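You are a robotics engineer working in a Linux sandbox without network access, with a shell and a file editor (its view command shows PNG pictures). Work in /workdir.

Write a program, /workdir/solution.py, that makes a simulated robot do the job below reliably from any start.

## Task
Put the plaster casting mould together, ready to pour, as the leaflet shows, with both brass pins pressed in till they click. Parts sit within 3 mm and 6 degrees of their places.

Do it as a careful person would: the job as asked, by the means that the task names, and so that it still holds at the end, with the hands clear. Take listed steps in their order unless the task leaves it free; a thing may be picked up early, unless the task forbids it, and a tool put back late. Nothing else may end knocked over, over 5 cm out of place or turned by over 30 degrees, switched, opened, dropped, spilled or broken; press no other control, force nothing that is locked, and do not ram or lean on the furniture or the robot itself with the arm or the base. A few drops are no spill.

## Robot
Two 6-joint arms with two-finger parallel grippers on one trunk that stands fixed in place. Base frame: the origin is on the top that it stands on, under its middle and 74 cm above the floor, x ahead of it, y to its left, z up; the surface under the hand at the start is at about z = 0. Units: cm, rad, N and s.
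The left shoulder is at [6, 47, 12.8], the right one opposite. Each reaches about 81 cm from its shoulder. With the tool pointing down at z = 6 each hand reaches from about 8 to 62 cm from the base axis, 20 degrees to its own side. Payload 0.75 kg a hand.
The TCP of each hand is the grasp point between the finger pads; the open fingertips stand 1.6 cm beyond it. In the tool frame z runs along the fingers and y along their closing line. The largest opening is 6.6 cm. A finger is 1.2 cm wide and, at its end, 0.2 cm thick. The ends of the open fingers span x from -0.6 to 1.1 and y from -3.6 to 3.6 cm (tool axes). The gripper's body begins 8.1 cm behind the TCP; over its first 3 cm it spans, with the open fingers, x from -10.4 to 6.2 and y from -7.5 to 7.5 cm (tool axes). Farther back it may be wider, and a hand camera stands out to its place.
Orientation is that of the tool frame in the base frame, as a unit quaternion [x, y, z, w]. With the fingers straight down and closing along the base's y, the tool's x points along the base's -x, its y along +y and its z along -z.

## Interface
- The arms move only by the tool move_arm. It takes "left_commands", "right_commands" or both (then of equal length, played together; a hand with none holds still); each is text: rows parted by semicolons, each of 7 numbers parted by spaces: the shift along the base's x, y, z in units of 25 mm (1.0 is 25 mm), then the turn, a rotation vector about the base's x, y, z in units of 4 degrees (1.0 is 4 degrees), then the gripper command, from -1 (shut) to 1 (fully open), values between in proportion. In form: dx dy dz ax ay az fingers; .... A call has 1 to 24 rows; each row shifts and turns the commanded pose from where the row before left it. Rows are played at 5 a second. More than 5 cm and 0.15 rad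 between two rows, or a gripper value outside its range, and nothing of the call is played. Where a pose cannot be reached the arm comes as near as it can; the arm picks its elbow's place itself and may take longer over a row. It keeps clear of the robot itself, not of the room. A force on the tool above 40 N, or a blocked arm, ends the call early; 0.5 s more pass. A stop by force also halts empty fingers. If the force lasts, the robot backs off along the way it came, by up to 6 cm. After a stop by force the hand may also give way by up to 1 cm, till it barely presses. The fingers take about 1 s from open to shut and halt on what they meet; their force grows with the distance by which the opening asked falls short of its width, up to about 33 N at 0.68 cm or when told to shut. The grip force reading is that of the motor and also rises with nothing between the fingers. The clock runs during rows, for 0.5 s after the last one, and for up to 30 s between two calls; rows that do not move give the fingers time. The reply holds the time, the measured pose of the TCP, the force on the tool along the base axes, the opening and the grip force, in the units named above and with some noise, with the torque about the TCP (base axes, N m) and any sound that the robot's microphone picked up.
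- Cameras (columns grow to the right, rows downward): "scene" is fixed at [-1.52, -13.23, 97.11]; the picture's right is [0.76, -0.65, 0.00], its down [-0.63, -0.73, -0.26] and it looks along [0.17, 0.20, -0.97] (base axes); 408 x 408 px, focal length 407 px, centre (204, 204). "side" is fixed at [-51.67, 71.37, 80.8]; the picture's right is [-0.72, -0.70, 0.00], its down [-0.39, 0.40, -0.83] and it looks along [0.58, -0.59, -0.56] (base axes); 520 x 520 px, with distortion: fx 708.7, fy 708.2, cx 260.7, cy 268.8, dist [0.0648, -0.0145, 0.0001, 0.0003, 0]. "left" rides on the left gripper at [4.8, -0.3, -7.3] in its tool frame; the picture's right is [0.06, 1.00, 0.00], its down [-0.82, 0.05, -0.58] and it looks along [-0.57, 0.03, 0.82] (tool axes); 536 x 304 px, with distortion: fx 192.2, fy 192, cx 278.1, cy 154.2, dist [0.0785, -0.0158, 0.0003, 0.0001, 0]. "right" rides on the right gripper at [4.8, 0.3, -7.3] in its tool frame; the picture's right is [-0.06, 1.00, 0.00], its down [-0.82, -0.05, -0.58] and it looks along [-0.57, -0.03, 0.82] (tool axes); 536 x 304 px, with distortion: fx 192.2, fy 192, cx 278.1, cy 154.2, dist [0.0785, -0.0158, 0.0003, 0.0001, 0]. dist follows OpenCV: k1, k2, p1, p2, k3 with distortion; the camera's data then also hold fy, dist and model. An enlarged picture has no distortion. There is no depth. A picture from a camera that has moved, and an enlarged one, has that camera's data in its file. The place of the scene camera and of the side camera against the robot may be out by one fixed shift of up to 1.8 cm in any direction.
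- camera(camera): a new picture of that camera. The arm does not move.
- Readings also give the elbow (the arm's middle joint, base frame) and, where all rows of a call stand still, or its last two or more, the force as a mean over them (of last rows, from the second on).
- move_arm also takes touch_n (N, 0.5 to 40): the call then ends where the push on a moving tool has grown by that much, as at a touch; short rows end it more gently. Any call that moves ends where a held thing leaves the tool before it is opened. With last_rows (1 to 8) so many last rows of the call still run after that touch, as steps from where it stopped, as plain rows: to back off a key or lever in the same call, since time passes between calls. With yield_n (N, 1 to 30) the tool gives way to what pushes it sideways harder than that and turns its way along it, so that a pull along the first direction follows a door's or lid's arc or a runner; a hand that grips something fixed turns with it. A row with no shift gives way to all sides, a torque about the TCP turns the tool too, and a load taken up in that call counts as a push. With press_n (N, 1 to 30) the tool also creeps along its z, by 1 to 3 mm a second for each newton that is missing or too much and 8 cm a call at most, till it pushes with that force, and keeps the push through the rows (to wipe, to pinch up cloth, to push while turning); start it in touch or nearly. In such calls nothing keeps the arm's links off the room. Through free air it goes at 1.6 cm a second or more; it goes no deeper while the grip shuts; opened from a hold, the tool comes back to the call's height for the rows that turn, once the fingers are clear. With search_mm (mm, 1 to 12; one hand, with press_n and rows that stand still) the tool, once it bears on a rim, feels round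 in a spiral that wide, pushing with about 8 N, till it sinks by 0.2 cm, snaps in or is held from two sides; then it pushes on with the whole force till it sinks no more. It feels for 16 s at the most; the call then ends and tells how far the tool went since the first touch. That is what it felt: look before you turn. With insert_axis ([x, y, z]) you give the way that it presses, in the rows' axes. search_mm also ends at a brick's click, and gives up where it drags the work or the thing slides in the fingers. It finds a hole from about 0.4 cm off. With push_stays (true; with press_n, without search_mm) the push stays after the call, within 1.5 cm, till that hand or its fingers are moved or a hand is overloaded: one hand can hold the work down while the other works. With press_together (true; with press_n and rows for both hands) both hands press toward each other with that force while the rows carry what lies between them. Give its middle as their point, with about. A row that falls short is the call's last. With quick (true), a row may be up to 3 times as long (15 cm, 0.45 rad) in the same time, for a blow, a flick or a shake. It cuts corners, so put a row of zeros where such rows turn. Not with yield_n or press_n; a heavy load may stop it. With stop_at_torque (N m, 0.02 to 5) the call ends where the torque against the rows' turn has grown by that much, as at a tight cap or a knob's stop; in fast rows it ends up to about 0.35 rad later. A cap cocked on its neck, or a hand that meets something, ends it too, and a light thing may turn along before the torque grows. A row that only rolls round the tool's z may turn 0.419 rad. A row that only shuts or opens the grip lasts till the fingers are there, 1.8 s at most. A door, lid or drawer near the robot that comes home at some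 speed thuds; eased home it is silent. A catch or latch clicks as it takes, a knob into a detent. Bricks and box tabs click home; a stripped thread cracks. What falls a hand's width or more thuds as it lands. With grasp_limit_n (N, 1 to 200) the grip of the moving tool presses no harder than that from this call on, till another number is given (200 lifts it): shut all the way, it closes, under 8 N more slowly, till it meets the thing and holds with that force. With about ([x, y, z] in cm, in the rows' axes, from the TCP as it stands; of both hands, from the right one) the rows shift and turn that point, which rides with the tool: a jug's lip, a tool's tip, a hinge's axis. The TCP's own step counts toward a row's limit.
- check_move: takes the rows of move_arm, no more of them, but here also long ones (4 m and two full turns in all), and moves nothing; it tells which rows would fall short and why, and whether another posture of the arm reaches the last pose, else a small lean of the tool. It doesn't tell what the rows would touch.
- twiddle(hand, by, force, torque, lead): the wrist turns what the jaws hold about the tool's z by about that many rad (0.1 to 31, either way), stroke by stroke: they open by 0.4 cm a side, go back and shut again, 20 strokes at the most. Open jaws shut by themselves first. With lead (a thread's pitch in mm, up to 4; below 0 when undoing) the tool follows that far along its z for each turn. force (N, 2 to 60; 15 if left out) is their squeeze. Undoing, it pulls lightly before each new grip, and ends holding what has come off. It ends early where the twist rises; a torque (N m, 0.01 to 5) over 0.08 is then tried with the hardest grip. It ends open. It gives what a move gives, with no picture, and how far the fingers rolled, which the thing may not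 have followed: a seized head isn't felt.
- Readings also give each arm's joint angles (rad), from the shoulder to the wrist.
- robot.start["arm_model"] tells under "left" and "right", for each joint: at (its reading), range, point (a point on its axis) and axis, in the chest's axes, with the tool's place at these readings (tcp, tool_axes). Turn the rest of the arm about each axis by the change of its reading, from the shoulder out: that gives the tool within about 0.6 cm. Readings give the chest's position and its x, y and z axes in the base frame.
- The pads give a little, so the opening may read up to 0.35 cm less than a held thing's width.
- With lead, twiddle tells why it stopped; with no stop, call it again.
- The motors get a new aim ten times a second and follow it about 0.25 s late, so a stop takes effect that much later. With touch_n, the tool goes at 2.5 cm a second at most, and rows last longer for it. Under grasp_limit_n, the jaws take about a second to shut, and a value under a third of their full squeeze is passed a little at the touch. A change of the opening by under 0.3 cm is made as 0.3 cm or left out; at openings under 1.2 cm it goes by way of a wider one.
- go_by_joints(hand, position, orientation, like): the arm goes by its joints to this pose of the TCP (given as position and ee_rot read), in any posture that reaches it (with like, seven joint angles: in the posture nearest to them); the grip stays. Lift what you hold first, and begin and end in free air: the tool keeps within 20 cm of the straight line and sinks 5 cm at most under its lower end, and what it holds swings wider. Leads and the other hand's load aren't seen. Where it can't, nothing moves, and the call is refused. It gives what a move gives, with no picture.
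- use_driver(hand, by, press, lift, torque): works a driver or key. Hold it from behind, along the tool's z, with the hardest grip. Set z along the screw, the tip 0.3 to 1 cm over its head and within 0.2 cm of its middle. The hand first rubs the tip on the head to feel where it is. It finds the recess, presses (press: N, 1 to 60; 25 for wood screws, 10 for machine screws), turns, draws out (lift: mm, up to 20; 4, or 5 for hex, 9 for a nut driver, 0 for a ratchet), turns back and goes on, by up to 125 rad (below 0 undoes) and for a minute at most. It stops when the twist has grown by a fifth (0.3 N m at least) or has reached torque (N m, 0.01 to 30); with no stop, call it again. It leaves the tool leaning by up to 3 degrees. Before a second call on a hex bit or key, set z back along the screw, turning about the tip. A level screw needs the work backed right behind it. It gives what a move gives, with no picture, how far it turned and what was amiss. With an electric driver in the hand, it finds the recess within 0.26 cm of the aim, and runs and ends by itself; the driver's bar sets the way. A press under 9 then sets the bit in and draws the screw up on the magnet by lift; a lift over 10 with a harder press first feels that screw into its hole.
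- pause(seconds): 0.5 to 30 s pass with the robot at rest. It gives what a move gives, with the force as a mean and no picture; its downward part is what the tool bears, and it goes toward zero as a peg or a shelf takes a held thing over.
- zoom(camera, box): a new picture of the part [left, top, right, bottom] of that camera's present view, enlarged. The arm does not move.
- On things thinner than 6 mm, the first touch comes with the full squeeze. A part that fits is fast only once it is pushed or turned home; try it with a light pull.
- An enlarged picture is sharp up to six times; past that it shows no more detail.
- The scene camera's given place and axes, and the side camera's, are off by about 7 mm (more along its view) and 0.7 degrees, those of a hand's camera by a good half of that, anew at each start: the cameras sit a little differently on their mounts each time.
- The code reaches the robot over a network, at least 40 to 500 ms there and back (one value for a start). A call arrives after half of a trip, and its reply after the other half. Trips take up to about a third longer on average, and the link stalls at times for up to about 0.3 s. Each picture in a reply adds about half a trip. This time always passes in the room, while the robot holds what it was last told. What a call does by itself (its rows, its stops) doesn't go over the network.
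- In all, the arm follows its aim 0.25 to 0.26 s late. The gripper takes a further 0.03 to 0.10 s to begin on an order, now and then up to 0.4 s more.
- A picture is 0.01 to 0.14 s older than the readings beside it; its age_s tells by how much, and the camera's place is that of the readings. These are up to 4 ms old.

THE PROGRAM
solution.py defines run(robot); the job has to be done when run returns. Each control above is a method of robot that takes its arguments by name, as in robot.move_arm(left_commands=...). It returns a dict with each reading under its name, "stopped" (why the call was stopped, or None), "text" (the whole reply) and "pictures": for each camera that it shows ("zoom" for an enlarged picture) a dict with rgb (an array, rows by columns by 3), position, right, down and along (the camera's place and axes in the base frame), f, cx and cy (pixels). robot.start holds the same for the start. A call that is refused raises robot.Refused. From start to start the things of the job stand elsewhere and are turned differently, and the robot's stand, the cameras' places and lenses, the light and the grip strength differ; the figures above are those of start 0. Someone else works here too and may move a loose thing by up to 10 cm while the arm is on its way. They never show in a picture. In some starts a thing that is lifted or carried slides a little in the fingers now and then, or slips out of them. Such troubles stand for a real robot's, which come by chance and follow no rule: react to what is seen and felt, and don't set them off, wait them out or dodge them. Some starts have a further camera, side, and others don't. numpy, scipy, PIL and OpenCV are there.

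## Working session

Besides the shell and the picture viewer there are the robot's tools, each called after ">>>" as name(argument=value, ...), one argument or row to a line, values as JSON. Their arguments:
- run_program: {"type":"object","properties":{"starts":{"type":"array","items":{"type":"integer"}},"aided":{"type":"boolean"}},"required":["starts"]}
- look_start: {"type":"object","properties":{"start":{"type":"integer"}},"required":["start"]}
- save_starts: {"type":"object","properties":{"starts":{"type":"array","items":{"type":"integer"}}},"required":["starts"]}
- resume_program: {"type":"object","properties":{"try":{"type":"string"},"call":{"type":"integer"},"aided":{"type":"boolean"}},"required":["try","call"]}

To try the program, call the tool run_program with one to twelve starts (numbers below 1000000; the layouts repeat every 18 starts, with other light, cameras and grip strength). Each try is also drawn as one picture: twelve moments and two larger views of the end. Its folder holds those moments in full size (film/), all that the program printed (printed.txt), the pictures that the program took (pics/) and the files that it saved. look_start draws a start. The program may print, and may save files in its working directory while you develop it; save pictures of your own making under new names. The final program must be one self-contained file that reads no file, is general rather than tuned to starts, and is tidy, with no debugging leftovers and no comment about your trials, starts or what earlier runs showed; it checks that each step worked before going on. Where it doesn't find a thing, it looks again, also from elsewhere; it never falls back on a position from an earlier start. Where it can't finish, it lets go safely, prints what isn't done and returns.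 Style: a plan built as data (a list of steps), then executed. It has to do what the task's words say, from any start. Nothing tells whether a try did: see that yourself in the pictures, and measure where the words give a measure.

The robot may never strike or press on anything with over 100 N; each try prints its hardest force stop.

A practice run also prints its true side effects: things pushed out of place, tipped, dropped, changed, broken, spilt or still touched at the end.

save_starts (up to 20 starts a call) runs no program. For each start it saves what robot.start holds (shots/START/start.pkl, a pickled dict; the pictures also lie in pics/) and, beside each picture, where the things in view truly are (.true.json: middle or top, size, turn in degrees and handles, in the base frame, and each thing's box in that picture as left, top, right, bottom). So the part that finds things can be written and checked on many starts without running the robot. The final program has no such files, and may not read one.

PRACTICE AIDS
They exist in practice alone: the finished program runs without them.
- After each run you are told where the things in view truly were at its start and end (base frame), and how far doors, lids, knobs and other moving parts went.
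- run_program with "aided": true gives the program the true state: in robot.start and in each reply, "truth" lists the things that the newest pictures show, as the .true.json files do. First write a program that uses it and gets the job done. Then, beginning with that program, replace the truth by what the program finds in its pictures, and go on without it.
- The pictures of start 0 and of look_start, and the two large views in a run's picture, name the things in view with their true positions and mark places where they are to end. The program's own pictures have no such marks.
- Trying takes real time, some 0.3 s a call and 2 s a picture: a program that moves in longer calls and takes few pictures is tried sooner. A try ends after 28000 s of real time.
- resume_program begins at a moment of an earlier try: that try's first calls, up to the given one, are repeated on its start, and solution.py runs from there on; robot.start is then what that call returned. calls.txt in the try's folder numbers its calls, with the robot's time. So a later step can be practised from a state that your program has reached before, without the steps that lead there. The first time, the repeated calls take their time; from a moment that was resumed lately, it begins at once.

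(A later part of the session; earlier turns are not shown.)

View /workdir/w/m0.png

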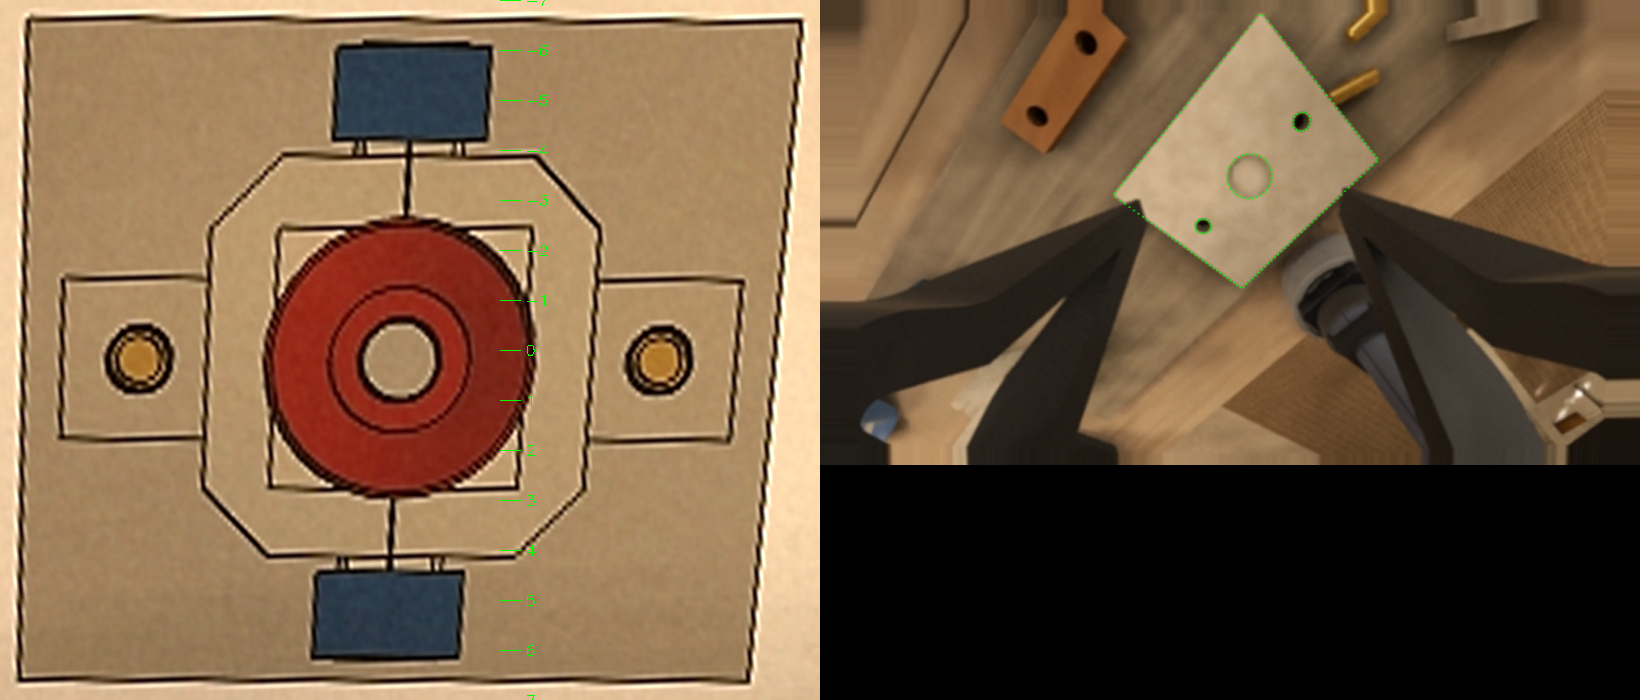

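```bash
cd /workdir && ls && cat exlib.py && cat ex4.py && cat kin.py
```

```text
dev.py
ex1.py
ex2.py
ex3.py
ex4.py
exlib.py
geo.py
kin.py
mk.sh
pics
runs
shots
solution.py
src
start0
t1.py
t2.py
t3.py
w
class Ex:
    def __init__(s,robot):
        s.robot=robot; s.r=robot.start; s.cmd={h:pose(s.r,h) for h in SG}; s.g={h:1.0 for h in SG}; s.log=[]
    def rec(s,tag,r):
        s.r=r; s.log.append((tag,{h:s.cmd[h].copy() for h in SG},r)); return r
    def rows(s,h,Ms,tag='',**kw):
        out=[]; P=s.cmd[h]
        for M in Ms:
            d=(M[:3,3]-P[:3,3])/2.5; a=np.degrees(Ro.from_matrix(M[:3,:3]@P[:3,:3].T).as_rotvec())/4
            out.append(' '.join(f'{v:.5f}' for v in (*d,*a,s.g[h]))); P=M
        s.cmd[h]=P
        return s.rec(tag,s.robot.move_arm(**{h+'_commands':';'.join(out)},**kw))
    def goto(s,h,M,tag='',step=2.5,still=2,**kw):
        P=s.cmd[h]; d=M[:3,3]-P[:3,3]; a=Ro.from_matrix(M[:3,:3]@P[:3,:3].T).as_rotvec()
        n=max(1,int(np.ceil(max(np.linalg.norm(d)/step,np.linalg.norm(a)/0.12))))
        Ms=[T(Ro.from_rotvec(a*k/n).as_matrix()@P[:3,:3],P[:3,3]+d*k/n) for k in range(1,n+1)]+[M]*still
        for k in range(0,len(Ms),24): r=s.rows(h,Ms[k:k+24],tag,**kw)
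        return r
    def shot(s,cam,tag='',box=None):
        r=s.robot.camera(camera=cam) if box is None else s.robot.zoom(camera=cam,box=[float(b) for b in box])
        s.rec(tag,r); return r['pictures'][cam if box is None else 'zoom']
    def save(s):
        import pickle; pickle.dump(s.log,open('log.pkl','wb'))
def tool(p,yaw=0,pitch=0,roll=0):
    return T(rz(np.radians(yaw))@ry(np.radians(180-pitch))@rx(np.radians(roll)),p)
def proj(p,X):
    d=np.asarray(X,float)-p['position']; z=d@p['along']
    return np.stack([p['cx']+p['f']*(d@p['right'])/z,p['cy']+p['f']*(d@p['down'])/z],-1)
def jmove(e,h,q1,tag='j'):
    q0=ik(h,e.cmd[h]); n=int(np.abs(q1-q0).max()/0.06)+1
    Ms=[fk(h,q0+(q1-q0)*k/n) for k in range(1,n+1)]; Ms+=Ms[-1:]*2
    for k in range(0,len(Ms),24): r=e.rows(h,Ms[k:k+24],tag)
    return r
def run(robot):
    e=Ex(robot); h='right'
    try:
        jmove(e,'left',np.array([-0.45,0.0,1.45,0,1.69,-0.45]))
        p=e.shot('scene','scene')
        c=np.array([52,-32,27.]); ray=c-p['position']; ray/=np.linalg.norm(ray)
        z=np.array([.9,.35,-.3]); z-=ray*(z@ray); z/=np.linalg.norm(z)
        R0=np.c_[ray,np.cross(z,ray),z]
        for a,g in ((0,1),(0,-1),(90,-1),(90,1),(-90,1),(150,1)):
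            q=ik(h,T(R0@rz(np.radians(a)),c)); e.g[h]=g; jmove(e,h,q); e.rows(h,[e.cmd[h]]*6,'pose')
            for back,cm in((9,34),(3.5,15)):
                u=proj(p,c-back*z); s=cm*p['f']/np.linalg.norm(c-p['position'])/2
                e.shot('scene','grip',[u[0]-s,u[1]-s,u[0]+s,u[1]+s])
        # fingers over the foot
        jmove(e,h,ik(h,tool((52,-10,16),35,25)))
        e.goto(h,tool((54,-8,8),35,25))
        for g in (1,0,-.6,-1):
            e.g[h]=g; e.rows(h,[e.cmd[h]]*6,'pose'); e.shot(h,'fing'); e.shot(h,'fingz',[178,70,378,270])
        e.shot(h,'z',[200,100,290,151]); e.shot(h,'z',[0,0,536,304]); e.shot(h,'z',[250,100,280,130])
        # press on the board
        e.goto(h,tool((48,-22,14),30,20)); e.goto(h,tool((45,-29,6),30,10))
        M=e.cmd[h].copy()
        for k in range(24):
            M=M.copy(); M[2,3]-=.4; r=e.rows(h,[M]*3,'press')
            if k%4==0: e.shot(h,'pressed')
            if r['stopped'] or abs(r[h+'_ft_force'][2])>30: break
        for k in range(8):
            M=M.copy(); M[2,3]+=1.2; e.rows(h,[M]*3,'release')
    finally: e.save()
import numpy as np
from scipy.spatial.transform import Rotation as Ro
def rx(a): c,s=np.cos(a),np.sin(a); return np.array([[1,0,0],[0,c,-s],[0,s,c]])
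def ry(a): c,s=np.cos(a),np.sin(a); return np.array([[c,0,s],[0,1,0],[-s,0,c]])
def rz(a): c,s=np.cos(a),np.sin(a); return np.array([[c,-s,0],[s,c,0],[0,0,1]])
def T(R=np.eye(3),p=(0,0,0)):
    M=np.eye(4); M[:3,:3]=R; M[:3,3]=p; return M
SG={'left':-1,'right':1}
def fk(hand,q,frames=False):
    s=SG[hand]
    A=T(rz(s*q[0]),(6,-47*s,12.8)); B=A@T(ry(q[1])); C=B@T(ry(q[2]),(5.955,0,30)); D=C@T(rz(s*q[3]),(0,0,20)); E=D@T(ry(q[4]),(0,0,10)); F=E@T(rz(s*q[5]),(0,0,20))
    return [A,B,C,D,E,F] if frames else F
def ik(hand,M):
    s=SG[hand]; w=M[:3,3]-20*M[:3,2]-np.array([6,-47*s,12.8])
    az=np.arctan2(w[1],w[0]); r=np.hypot(w[0],w[1]); d=np.hypot(r,w[2]); L1=np.hypot(5.955,30); o=np.arctan2(5.955,30)
    c=(d*d-L1*L1-900)/(2*L1*30)
    if abs(c)>1: return None
    b=np.arccos(c); a=np.arctan2(r,w[2])-np.arctan2(30*np.sin(b),L1+30*np.cos(b))
    q2=a-o; q3=b+o
    W=(rz(az)@ry(q2+q3)).T@M[:3,:3]
    return np.array([s*az,q2,q3,s*np.arctan2(W[1,2],W[0,2]),np.arccos(W[2,2]),s*np.arctan2(W[2,1],-W[2,0])])
def q6(r,h): return np.array(r[h+'_joint angles'])[[0,1,3,4,5,6]]
def pose(r,h): return T(Ro.from_quat(r[h+'_ee_rot']).as_matrix(),r[h+'_position'])
if __name__=='__main__':
    import pickle
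    np.set_printoptions(precision=3,suppress=True,linewidth=160)
    for i in range(0,18,2):
        d=pickle.load(open(f'shots/{i}/start.pkl','rb'))
        for h in SG:
            q=q6(d,h); F=fk(h,q); P=pose(d,h)
            p=d['pictures'][h]; C=T(np.c_[p['right'],p['down'],p['along']],p['position']); X=np.linalg.inv(F)@C
            print(i,h[0],P[:3,3],F[:3,3]-P[:3,3],np.degrees(Ro.from_matrix(F[:3,:3]@P[:3,:3].T).as_rotvec()),np.abs(ik(h,P)-q).max().round(4),X[:3,3],p['f'],p['rgb'].shape)
```

```bash
cd /workdir && cat src/*.py && cat dev.py && cat t3.py && cat mk.sh
```

```text
import itertools
from dataclasses import dataclass, field

import cv2
import numpy as np
from scipy.spatial import ConvexHull
from scipy.spatial.transform import Rotation

cv2.setNumThreads(1)


# ------------------------------------------------------------------ frames

X, Y, Z = np.eye(3)
DEG = np.pi / 180


def unit(v):
    v = np.asarray(v, float)
    return v / np.maximum(np.linalg.norm(v, axis=-1, keepdims=True), 1e-12)


def frame(rot=None, at=(0, 0, 0)):
    """A 4 x 4 pose from a rotation matrix and a position."""
    pose = np.eye(4)
    if rot is not None:
        pose[:3, :3] = rot
    pose[:3, 3] = at
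    return pose


def shift(*v):
    return frame(at=np.ravel(v))


def turn(rotvec, about=(0, 0, 0)):
    """The rigid motion that turns by a rotation vector about a point."""
    rot = cv2.Rodrigues(np.array(rotvec, float))[0]
    return frame(rot, np.asarray(about) - rot @ about)


def inverse(pose):
    rot = np.swapaxes(pose[..., :3, :3], -1, -2)
    out = np.array(pose)
    out[..., :3, :3] = rot
    out[..., :3, 3] = -(rot @ pose[..., :3, 3:])[..., 0]
    return out


def moved(pose, points):
    """Points carried by one pose, or by each of a stack of poses."""
    points = np.asarray(points, float)
    if pose.ndim == 2:
        return points @ pose[:3, :3].T + pose[:3, 3]
    return points @ np.swapaxes(pose[..., :3, :3], -1, -2) + pose[..., None, :3, 3]


def rotvec_of(pose):
    return Rotation.from_matrix(pose[..., :3, :3]).as_rotvec()


def angle_between(a, b):
    return np.arccos(np.clip(np.sum(unit(a) * unit(b), -1), -1, 1))


def swing(a, b):
    """The smallest rotation vector that takes direction a to direction b."""
    axis = np.cross(a, b)
    if np.linalg.norm(axis) < 1e-9:
        axis = np.cross(a, X if abs(unit(a)[0]) < 0.9 else Y)
    return unit(axis) * angle_between(a, b)


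def gap(a, b):
    """Distance and angle between two poses."""
    return np.linalg.norm(a[:3, 3] - b[:3, 3]), np.linalg.norm(rotvec_of(inverse(a) @ b))


def blend(a, b, share):
    pose = turn(share * rotvec_of(b @ inverse(a)), a[:3, 3]) @ a
    pose[:3, 3] += share * (b[:3, 3] - a[:3, 3])
    return pose


def grid(*axes):
    return np.stack(np.meshgrid(*axes, indexing="ij"), -1).reshape(-1, len(axes))


# ------------------------------------------------------------------ shapes

def box(x, y, z):
    return grid(x, y, z).astype(float)


def prism(outline, z):
    return np.array([(*p, h) for p in outline for h in z], float)


def ring(radius, z, centre=(0, 0), sides=32, arc=(0, 2 * np.pi)):
    a = np.linspace(*arc, sides + 1)
    return np.c_[centre[0] + radius * np.cos(a), centre[1] + radius * np.sin(a), np.full(sides + 1, z)]


def lathe(profile, **how):
    return np.vstack([ring(radius, z, **how) for radius, z in profile])


def along_line(a, b, step):
    n = max(1, round(np.linalg.norm(b - a) / step))
    return a + np.outer((np.arange(n) + 0.5) / n, b - a)


class Shape:
    """A union of convex solids, with sample points on the edges that a camera can see.

    `lines` are further edges (rims of holes), each a polyline with the normal of the face
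    that it lies in; `hollow` tells which edge points of the solids are cut away.
    """

    def __init__(self, solids, lines=(), hollow=None, step=0.3):
        hulls = [ConvexHull(np.unique(np.round(s, 6), axis=0)) for s in solids]
        self.solids = [h.points[h.vertices] for h in hulls]
        self.planes = [h.equations[np.unique(np.round(h.equations, 4) + 0.0, axis=0, return_index=True)[1]]
                       for h in hulls]
        self.corners = np.vstack(self.solids)
        self.centre = (self.corners.min(0) + self.corners.max(0)) / 2
        self.radius = np.linalg.norm(self.corners - self.centre, axis=1).max()
        rows = np.vstack([self._edge_samples(hull, k, step) for k, hull in enumerate(hulls)])
        if hollow:
            rows = rows[~hollow(rows[:, :3])]
        for line, normal in lines:
            for a, b in zip(line[:-1], line[1:]):
                rows = np.vstack([rows, self._samples(a, b, normal, normal, True, step)])
        self.points, self.tangents, self.left, self.right = np.split(rows[:, :12], 4, axis=1)
        self.sharp, self.lengths = rows[:, 12] > 0, rows[:, 13]

    @staticmethod
    def _samples(a, b, left, right, sharp, step):
        points = along_line(a, b, step)
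        rest = np.r_[unit(b - a), left, right, sharp, np.linalg.norm(b - a) / len(points)]
        return np.c_[points, np.tile(rest, (len(points), 1))]

    def _edge_samples(self, hull, index, step):
        rows = []
        for i, j in ((i, j) for i, near in enumerate(hull.neighbors) for j in near if j > i):
            left, right = hull.equations[[i, j], :3]
            if left @ right < 0.9999:
                a, b = hull.points[np.intersect1d(hull.simplices[i], hull.simplices[j])]
                rows.append(self._samples(a, b, left, right, left @ right < 0.93, step))
        rows = np.vstack(rows)
        others = self.planes[:index] + self.planes[index + 1:]
        if not others:
            return rows
        points, left, right = rows[:, :3], rows[:, 6:9].copy(), rows[:, 9:12].copy()
        faces = []
        for own, other in ((left, right), (right, left)):
            outward = unit(other - own * np.sum(own * other, 1, keepdims=True)) * 0.03
            bare = self.distance(points - outward + 0.003 * own, others) > 0
            crease = self.distance(points + outward + 0.003 * own, others) < 0
            flush = self.distance(points + outward - 0.003 * own, others) < 0
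            faces.append((bare, bare & (crease | ~flush)))
        (bare_left, edge_left), (bare_right, edge_right) = faces
        rows[~bare_left, 6:9], rows[~bare_right, 9:12] = right[~bare_left], left[~bare_right]
        return rows[edge_left | edge_right]

    def distance(self, points, planes=None):
        """Signed distance to the surface (a lower bound outside), in the shape's own frame."""
        return np.min([(p[:, :3] @ points.T + p[:, 3:]).max(0) for p in planes or self.planes], axis=0)

    def hides(self, eye, points, slack=0.05, grow=0.0):
        """Which points lie behind the shape for an eye, both in the shape's own frame."""
        rays = points - eye
        end = 1 - slack / np.linalg.norm(rays, axis=1)
        hidden = np.zeros(len(points), bool)
        for planes in self.planes:
            rate = planes[:, :3] @ rays.T
            with np.errstate(divide="ignore", invalid="ignore"):
                t = (grow - 0.004 - planes[:, :3] @ eye - planes[:, 3])[:, None] / rate
            enter = np.where(rate < 0, t, 0).max(0)
            hidden |= (enter < np.where(rate >= 0, t, np.inf).min(0)) & (enter < end)
        return hidden

    def visible(self, eye):
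        """Indices of the edge samples that an eye sees."""
        rays = eye - self.points
        left, right = np.sum(self.left * rays, 1) > 0, np.sum(self.right * rays, 1) > 0
        index = np.flatnonzero(np.where(self.sharp, left | right, left != right))
        if len(self.planes) > 1:
            index = index[~self.hides(eye, self.points[index])]
        return index


# ------------------------------------------------------------------ pictures

OPPONENT = np.array([[1 / 3, 1 / 3, 1 / 3], [1.0, -1.0, 0.0], [0.5, 0.5, -1.0]], np.float32)


class View:
    """A pinhole picture with its camera's pose (x right, y down, z along the view)."""

    def __init__(self, rgb, pose, f, centre):
        self.rgb, self.pose, self.f, self.centre = rgb, pose, f, np.array(centre, float)
        self.size = np.array(rgb.shape[1::-1])
        self._slopes = {}

    @classmethod
    def of(cls, picture):
        rot = Rotation.from_matrix(np.c_[picture["right"], picture["down"], picture["along"]]).as_matrix()
        rgb, f, centre = picture["rgb"], picture["f"], (picture["cx"] - 0.5, picture["cy"] - 0.5)
        if "dist" in picture:
            lens = np.array([[f, 0, centre[0]], [0, picture["fy"], centre[1]], [0, 0, 1]])
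            ideal = np.array([[f, 0, centre[0]], [0, f, centre[1]], [0, 0, 1]])
            maps = cv2.initUndistortRectifyMap(lens, np.array(picture["dist"], float), None, ideal,
                                               rgb.shape[1::-1], cv2.CV_32FC1)
            rgb = cv2.remap(rgb, *maps, cv2.INTER_LINEAR, borderMode=cv2.BORDER_REPLICATE)
        return cls(rgb, frame(rot, picture["position"]), f, centre)

    @property
    def eye(self):
        return self.pose[:3, 3]

    def project(self, points):
        local = moved(inverse(self.pose), points)
        return self.centre + self.f * local[..., :2] / np.maximum(local[..., 2:], 0.1)

    def contains(self, pixels, margin=2):
        return np.all((pixels >= margin) & (pixels <= self.size - 1 - margin), -1)

    def on_level(self, pixels, z):
        """Where the rays through pixels meet the level plane at height z."""
        offsets = (np.asarray(pixels, float) - self.centre) / self.f
        rays = offsets @ self.pose[:3, :2].T + self.pose[:3, 2]
        return self.eye + rays * (z - self.eye[2]) / np.minimum(rays[..., 2:], -1e-3)

    def pixels_per_cm(self, point):
        return self.f / max((point - self.eye) @ self.pose[:3, 2], 1.0)

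    def cut(self, low, high, scale=1.0):
        """A part of the picture, resampled."""
        low = np.clip(np.floor(low), 0, self.size - 8).astype(int)
        high = np.clip(np.ceil(high), low + 8, self.size).astype(int)
        rgb = cv2.resize(self.rgb[low[1]:high[1], low[0]:high[0]], None, fx=scale, fy=scale,
                         interpolation=cv2.INTER_AREA if scale < 1 else cv2.INTER_CUBIC)
        return View(rgb, self.pose, self.f * scale, (self.centre - low + 0.5) * scale - 0.5)

    def slopes(self, blur):
        """Colour gradients along the columns and the rows, in contrast of a step edge."""
        if blur not in self._slopes:
            image = cv2.transform(self.rgb.astype(np.float32), OPPONENT)
            light = cv2.blur(image[..., 0], (41, 41))[..., None] + 25
            image = cv2.GaussianBlur(image, (0, 0), blur)
            gain = 2.5 * np.hypot(blur, 1.0) / 8 / light
            self._slopes[blur] = [cv2.Sobel(image, cv2.CV_32F, *d) * gain for d in ((1, 0), (0, 1))]
        return self._slopes[blur]


def sample(image, pixels):
    pixels = pixels.astype(np.float32)
    return cv2.remap(image, pixels[..., 0], pixels[..., 1], cv2.INTER_LINEAR)


@dataclass
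class Edges:
    """Edge samples of posed shapes as one view should show them."""
    points: np.ndarray
    pixels: np.ndarray
    normals: np.ndarray
    weights: np.ndarray


def expected_edges(view, items, screens=()):
    """The visible edge samples of items, each a (shape, pose), with screens in the way."""
    points, tangents, lengths = [], [], []
    for k, (shape, pose) in enumerate(items):
        index = shape.visible(moved(inverse(pose), view.eye))
        world = moved(pose, shape.points[index])
        keep = view.contains(view.project(world))
        blockers = [(*item, 0.0) for j, item in enumerate(items) if j != k] + list(screens)
        for other, other_pose, grow in blockers:
            to_other = inverse(other_pose)
            keep[keep] = ~other.hides(moved(to_other, view.eye), moved(to_other, world[keep]), grow=grow)
        points.append(world[keep])
        tangents.append(shape.tangents[index[keep]] @ pose[:3, :3].T)
        lengths.append(shape.lengths[index[keep]])
    points, tangents = np.vstack(points), np.vstack(tangents)
    pixels = view.project(points)
    run = (view.project(points + 0.01 * tangents) - pixels) * 100
    weights = np.minimum(np.linalg.norm(run, axis=1) * np.concatenate(lengths), 10.0)
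    return Edges(points, pixels, unit(run)[:, ::-1] * (1, -1), weights)


def edge_strength(view, edges, reach, blur):
    """Contrast across each expected edge, at offsets of up to `reach` pixels along its normal."""
    offsets = np.linspace(-reach, reach, 2 * int(np.clip(np.ceil(reach / (0.6 * blur)), 2, 14)) + 1)
    spots = edges.pixels[:, None] + offsets[:, None] * edges.normals[:, None]
    gx, gy = (sample(g, spots) for g in view.slopes(blur))
    nx, ny = edges.normals.T[:, :, None, None]
    across, along = np.linalg.norm(gx * nx + gy * ny, axis=2), np.linalg.norm(gy * nx - gx * ny, axis=2)
    return offsets, across, along


def edge_peaks(view, edges, reach, blur):
    """Offsets and trust of the picture's edges near each expected edge."""
    offsets, across, along = edge_strength(view, edges, reach, blur)
    before, mid, after = across[:, :-2], across[:, 1:-1], across[:, 2:]
    contrast = np.maximum(mid - 1.5 * along[:, 1:-1], 0)
    trust = ((mid > before) & (mid >= after)) * contrast ** 2 / (contrast ** 2 + 0.08 ** 2)
    between = 0.5 * (before - after) / np.minimum(before - 2 * mid + after, -1e-6)
    return offsets[1:-1] + np.clip(between, -0.5, 0.5) * (offsets[1] - offsets[0]), trust


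def agreement(view, items, screens=(), within=1.5):
    """The share of the expected outline that the picture shows, and that outline's length."""
    edges = expected_edges(view, items, screens)
    if len(edges.points) < 5:
        return 0.0, 0.0
    found, trust = edge_peaks(view, edges, 2 * within + 1, 1.0)
    hits = np.max(trust * np.exp(-0.5 * (found / within) ** 2), axis=1)
    return np.average(hits, weights=edges.weights), edges.weights.sum()


def fit(views, items, spread, screens=(), reaches=(12, 7, 4, 2.5), axes=None, about=None):
    """The rigid motion that lays the items' edges on those of the pictures, and its covariance.

    `spread` holds how far the motion may be expected to go: three shifts and three turns,
    along and about the columns of `axes`.
    """
    axes = np.eye(3) if axes is None else axes
    about = moved(items[0][1], items[0][0].centre) if about is None else about
    basis = np.kron(np.eye(2), axes) * spread
    state, motion, normal = np.zeros(6), np.eye(4), np.eye(6)
    for reach in reaches:
        blur = 1.0 if reach < 6 else 1.6 if reach < 10 else 2.4
        posed = [(shape, motion @ pose) for shape, pose in items]
        terms = []
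        for view in views:
            edges = expected_edges(view, posed, screens)
            if len(edges.points) < 3:
                continue
            local = moved(inverse(view.pose), edges.points)
            lean = np.sum(edges.normals * local[:, :2], 1) / local[:, 2]
            pull = np.c_[edges.normals, -lean] @ view.pose[:3, :3].T * (view.f / local[:, 2:])
            slope = np.c_[pull, np.cross(edges.points - moved(motion, about), pull)] @ basis
            terms.append((slope, edges.weights / 12, *edge_peaks(view, edges, reach + blur, blur)))
        if not terms:
            break
        slope, weights, found, trust = (np.concatenate(t) for t in zip(*terms))
        step = np.zeros(6)
        for width in reach * np.array([0.7, 0.55, 0.42, 0.33, 0.26, 0.26]):
            near = trust * np.exp(-0.5 * ((found - (slope @ step)[:, None]) / width) ** 2)
            total = near.sum(1)
            target = np.sum(near * found, 1) / (total + 1e-9)
            weighted = slope.T * (weights * total / (total + 0.3) / max(0.5 * width, 0.5) ** 2)
            normal = weighted @ slope + np.eye(6)
            step = np.linalg.solve(normal, weighted @ target - state)
        state += step
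        twist = basis @ step
        motion = shift(twist[:3]) @ turn(twist[3:], moved(motion, about)) @ motion
    return motion, basis @ np.linalg.inv(normal) @ basis.T


HEADINGS = 12


def heading_maps(view):
    """For each edge direction, how clearly the picture shows such an edge at each pixel."""
    gx, gy = view.slopes(1.0)
    xx, xy, yy = (np.einsum("ijk,ijk->ij", a, b) for a, b in ((gx, gx), (gx, gy), (gy, gy)))
    strength = np.hypot(xx - yy, 2 * xy) + 1e-9
    cos, sin, strength = (xx - yy) / strength, 2 * xy / strength, strength / (strength + 0.1 ** 2)
    maps = []
    for angle in np.arange(HEADINGS) * 2 * np.pi / HEADINGS:
        match = np.maximum(cos * np.float32(np.cos(angle)) + sin * np.float32(np.sin(angle)), 0)
        maps.append(strength * (match ** 2 - 0.25))
    return np.array(maps, np.float32)


def slide(maps, edges, reach, most=110):
    """How well the expected edges match the picture when shifted by up to `reach` pixels."""
    running = np.cumsum(edges.weights)
    pick = np.searchsorted(running, (np.arange(most) + 0.5) / most * running[-1])
    side = 2 * reach + 1
    windows = np.lib.stride_tricks.sliding_window_view(maps, (side, side), axis=(1, 2))
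    col, row = np.clip(np.round(edges.pixels[pick]).astype(int) - reach, 0, np.array(windows.shape[2:0:-1]) - 1).T
    heading = np.round(np.arctan2(*edges.normals[pick].T[::-1]) * HEADINGS / np.pi).astype(int) % HEADINGS
    return windows[heading, row, col].mean(0)
import glob,pickle,sys,os
for _f in sorted(glob.glob('/workdir/src/*.py')): exec(compile(open(_f).read(),_f,'exec'))
np.set_printoptions(precision=2,suppress=True,linewidth=200)
def draw(view,items,screens=(),col=(0,255,0),im=None,k=1):
    if im is None:
        im=np.ascontiguousarray(view.rgb[...,::-1]); im=np.clip(im*(150/np.percentile(im,90)),0,255).astype(np.uint8)
        if k!=1: im=cv2.resize(im,None,fx=k,fy=k,interpolation=cv2.INTER_CUBIC)
    if items:
        e=expected_edges(view,items,screens)
        for p in (e.pixels+.5)*k-.5: cv2.circle(im,(int(p[0]*16),int(p[1]*16)),10,col,-1,cv2.LINE_AA,4)
    return im
def sheet(ims,path,cols=4,size=400):
    out=[]
    for im in ims:
        s=size/max(im.shape[:2]); im=cv2.resize(im,None,fx=s,fy=s,interpolation=cv2.INTER_AREA if s<1 else cv2.INTER_CUBIC); out.append(im)
    h=max(i.shape[0] for i in out); w=max(i.shape[1] for i in out)
    S=np.zeros((h*((len(out)+cols-1)//cols),w*cols,3),np.uint8)
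    for k,im in enumerate(out): S[k//cols*h:k//cols*h+im.shape[0],k%cols*w:k%cols*w+im.shape[1]]=im
    cv2.imwrite(path,S)
def dataset():
    for d in sorted(glob.glob('/workdir/runs/00[78]_*')): yield d,pickle.load(open(d+'/log.pkl','rb'))
def align2d(view,items,cm=3.0,res=10):
    c=moved(items[0][1],items[0][0].centre); s=res/view.pixels_per_cm(c); v=view.cut((0,0),view.size,s); r=int(cm*res)
    maps=np.pad(heading_maps(v),((0,0),(r,r),(r,r))); e=expected_edges(v,items); e.pixels=e.pixels+r
    sc=slide(maps,e,r); i,j=np.unravel_index(sc.argmax(),sc.shape)
    return shift(view.pose[:3,:2]@np.array([j-r,i-r])/res),sc.max()
from dev import *
import kin
d=sorted(glob.glob('runs/*'))[-1]; L=pickle.load(open(d+'/log.pkl','rb')); h='right'
ims=[]
for i,(t,c,r) in enumerate(L):
    if t=='pose': rr=r
    if t=='grip':
        v=View.of(r['pictures']['zoom']); P=kin.pose(rr,h)
        ray=unit(P[:3,3]-v.eye); ax=np.argmin(np.abs(P[:3,:2].T@ray)); big=len(ims)%2==0
        k=20 if big else 45; W=600
        a=(np.arange(W)-W/2)/k; b=(np.arange(W)-W*(.85 if big else .75))/k
        pts=np.zeros((W,W,3)); pts[...,ax]=a[None]; pts[...,2]=b[:,None]
        im=sample(v.rgb[...,::-1].copy(),v.project(moved(P,pts.reshape(-1,3))).reshape(W,W,2)); im=(255*(im/255.)**.5).astype(np.uint8)
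        st=5 if big else 2
        for g in range(-30,30,st):
            cv2.line(im,(int(W/2+g*k),0),(int(W/2+g*k),W),(0,200,0),1); y=int(W*(.85 if big else .75)+g*k); cv2.line(im,(0,y),(W,y),(0,200,0),1)
            cv2.putText(im,str(g),(2,y-2),0,.45,(255,0,0)); cv2.putText(im,'xy'[ax]+str(g),(int(W/2+g*k)+2,12),0,.45,(255,0,0))
        ims.append(im)
    if t in('z','fingz'): p=r['pictures']['zoom']; print(t,p['rgb'].shape,p['f'],p['cx'],p['cy'],r['text'][:60])
    if t in('press','release'): print(t[0],c[h][2,3].round(1),r[h+'_position'],r[h+'_mean force'],r[h+'_torque'],((kin.ik(h,c[h])-kin.q6(r,h))*1000).round(0),r['stopped'] or '')
sheet([ims[i] for i in (0,1,3,6,7,9)],'w/m0.png',3,600)
(sed '/^if __name__/,$d' kin.py; cat exlib.py $1) > solution.py
```

```bash
cd /workdir && python3 - <<'E'
s=open('exlib.py').read()
s=s.replace("""        r=s.robot.camera(camera=cam) if box""","""        if box is not None:
            H,W=s.robot.start['pictures'][cam]['rgb'].shape[:2]; b=np.array(box,float); w=b[2:]-b[:2]; lo=np.clip(b[:2],0,np.array([W,H])-w); box=[*lo,*(lo+w)]
        r=s.robot.camera(camera=cam) if box""")
open('exlib.py','w').write(s)
E
sh mk.sh ex4.py
```

```text
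(no output)
```

>>> run_program(
  starts=[7],
  aided=true,
)

```text
start 7: the program ran to its end; ended at 129 s after 78 calls; force stops 0; side effects: none; picture: runs/010_start7/film.png
truly, at the start (base frame, cm): mould foot middle [55.8, -6.4, 2.6], turned 89.0 degrees; mould half middle [69.2, 11.7, 5.6], turned -59.0 degrees; seam clamp middle [52.8, -22.8, 3.2], turned -52.0 degrees; mould half middle [63.7, -30.4, 6.3], turned -88.0 degrees; seam clamp middle [39.7, -44.5, 1.6], turned -84.0 degrees; plaster collar middle [52.8, 7.6, 2.8], turned 3.0 degrees; slip funnel middle [41.4, 9.0, 3.6], turned -98.0 degrees; locating pin middle [46.7, -11.7, 1.8], turned -23.0 degrees; locating pin middle [42.2, -13.2, 3.4], turned 89.0 degrees; mould leaflet middle [24.5, -1.0, 13.3], turned 83.0 degrees; mould ware board middle [51.8, -6.3, 1.9], turned 89.0 degrees; blue towel middle [32.2, -54.1, 1.9], its own corners [[26.6, -62.3, 0.1], [21.6, -47.6, 0.2], [31.2, -46.6, 2.9], [43.7, -58.1, 0.1]], 25% lying open; teal t-shirt middle [38.2, 41.5, 3.5], its own corners (two of the hem, then the upper outer ends) [[46.2, 40.9, 0.2], [38.3, 38.9, 0.1], [36.4, 51.3, 0.1], [44.2, 34.1, 0.3]], the middle of its top edge [28.9, 46.7, 0.2], 18% lying open
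truly, at the end (base frame, cm): mould foot middle [55.8, -6.4, 2.6], turned 89.0 degrees; mould half middle [69.2, 11.7, 5.6], turned -59.0 degrees; seam clamp middle [52.8, -22.8, 3.2], turned -52.0 degrees; mould half middle [63.7, -30.4, 6.3], turned -88.0 degrees; seam clamp middle [39.7, -44.5, 1.6], turned -84.0 degrees; plaster collar middle [52.8, 7.6, 2.8], turned 3.0 degrees; slip funnel middle [41.4, 9.0, 3.6], turned -98.0 degrees; locating pin middle [46.7, -11.7, 1.8], turned -23.0 degrees; locating pin middle [42.2, -13.2, 3.4], turned 89.0 degrees; mould ware board middle [51.8, -6.3, 1.9], turned 89.0 degrees; blue towel middle [32.2, -54.1, 1.9], its own corners [[26.6, -62.3, 0.1], [21.6, -47.6, 0.2], [31.2, -46.6, 2.9], [43.7, -58.1, 0.1]], 25% lying open; folded teal t-shirt middle [54.6, 66.8, 3.1], turned 91.0 degrees; folded teal t-shirt middle [53.7, 66.3, 1.0], turned 89.0 degrees; teal t-shirt middle [38.2, 41.5, 3.5], its own corners (two of the hem, then the upper outer ends) [[46.2, 40.9, 0.2], [38.3, 38.9, 0.1], [36.4, 51.3, 0.1], [44.2, 34.1, 0.3]], the middle of its top edge [28.9, 46.7, 0.2], 18% lying open; mould leaflet middle [24.5, -1.0, 13.3], turned 83.0 degrees
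```

```bash
cd /workdir && rm -f w/m0.png && python3 t3.py
```

```text
fingz (306, 536, 3) 300.1 268.1 129.7 1.56 times; it has an f, cx and cy of its own
fingz (306, 536, 3) 300.1 268.1 129.7 1.56 times; it has an f, cx and cy of its own
fingz (306, 536, 3) 300.1 268.1 129.7 1.56 times; it has an f, cx and cy of its own
fingz (306, 536, 3) 300.1 268.1 129.7 1.56 times; it has an f, cx and cy of its own
z (306, 536, 3) 1157.6 464.4 325.1 6.02 times; it has an f, cx and cy of its own
z (306, 536, 3) 201.2 272.7 155.2 1.05 times; it has an f, cx and cy of its own
z (306, 536, 3) 1977.5 402.3 555.0 10.29 times; it has an f, cx and cy of its own
p 5.6 [44.78, -28.91, 5.69] [1.61, 1.72, 1.77] [-0.06, 0.06, -0.04] [  3.   6.  -8. -22.   2.  21.] 
p 5.2 [44.81, -28.89, 5.56] [0.5, 1.12, 2.49] [-0.05, 0.04, -0.06] [  3.  12.  -8. -21.   1.  22.] 
p 4.8 [44.84, -28.87, 5.12] [0.28, 0.88, 2.28] [-0.03, 0.07, -0.06] [  3.  10.  -6. -22.   1.  21.] 
p 4.4 [44.78, -28.9, 4.67] [0.7, 0.87, 2.39] [-0.04, 0.05, -0.03] [  3.  12. -10. -22.   6.  23.] 
p 4.0 [44.88, -28.9, 4.37] [0.68, 0.77, 2.54] [-0.04, 0.04, -0.07] [  3.  12.  -7. -22.   2.  24.] 
p 3.6 [44.8, -29.0, 3.9] [0.52, 0.34, 2.16] [0.02, 0.03, 0.05] [  3.  12. -11. -16.   4.  20.] 
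p 3.2 [44.84, -29.02, 3.5] [0.63, 0.3, 2.48] [0.0, 0.04, 0.04] [  3.  12. -10. -16.   1.  20.] 
p 2.8 [44.83, -29.03, 3.13] [0.46, 0.65, 3.4] [-0.07, 0.12, 0.06] [  3.  13.  -8. -16.   1.  19.] 
p 2.4 [44.87, -29.02, 3.12] [-0.85, 0.15, 9.63] [-0.14, 0.23, 0.04] [  3.  20.  -6. -16.  -6.  19.] 
p 2.0 [45.0, -28.96, 3.12] [-2.99, -1.3, 15.04] [-0.15, 0.28, 0.04] [  3.  28.  -2. -15.  -9.  19.] 
p 1.6 [45.12, -28.89, 3.13] [-4.41, -1.88, 18.92] [-0.19, 0.37, 0.05] [  3.  36.  -0. -15. -13.  18.] 
p 1.2 [45.27, -28.87, 3.12] [-5.99, -2.92, 23.48] [-0.28, 0.41, 0.07] [  3.  44.   1. -15. -13.  18.] 
p 0.8 [45.36, -28.82, 3.12] [-6.71, -3.25, 29.2] [-0.33, 0.49, 0.08] [  3.  52.   5. -14. -16.  17.] 
r 2.0 [45.34, -28.84, 3.16] [0.02, -0.46, 9.53] [0.0, -0.09, 0.06] [  3.  28.  -4. -15.  12.  18.] 
r 3.2 [44.69, -29.11, 3.13] [0.42, 0.43, 1.37] [0.06, -0.05, 0.05] [  3.   5. -12. -16.   3.  19.] 
r 4.4 [44.29, -29.27, 3.45] [0.16, 0.06, -3.5] [0.07, -0.06, 0.04] [  5. -10. -21. -17.  -0.  20.] 
r 5.6 [44.27, -29.29, 4.61] [0.05, 0.05, -3.37] [0.06, -0.06, 0.06] [  5.  -8. -23. -16.   4.  17.] 
r 6.8 [44.19, -29.33, 5.75] [0.11, -0.07, -3.44] [0.02, -0.05, 0.02] [  5.  -8. -26. -15.   4.  18.] 
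r 8.0 [44.34, -29.26, 6.93] [0.22, 0.18, -3.38] [0.06, -0.06, 0.06] [  5. -12. -23. -16.   4.  17.] 
r 9.2 [44.39, -29.24, 8.23] [0.26, -0.16, -3.3] [0.05, -0.05, 0.07] [  5. -10. -18. -14.   1.  17.] 
r 10.4 [44.46, -29.21, 9.4] [0.45, -0.12, -3.25] [0.04, -0.03, 0.09] [  5. -11. -18. -15.   0.  18.] 
```

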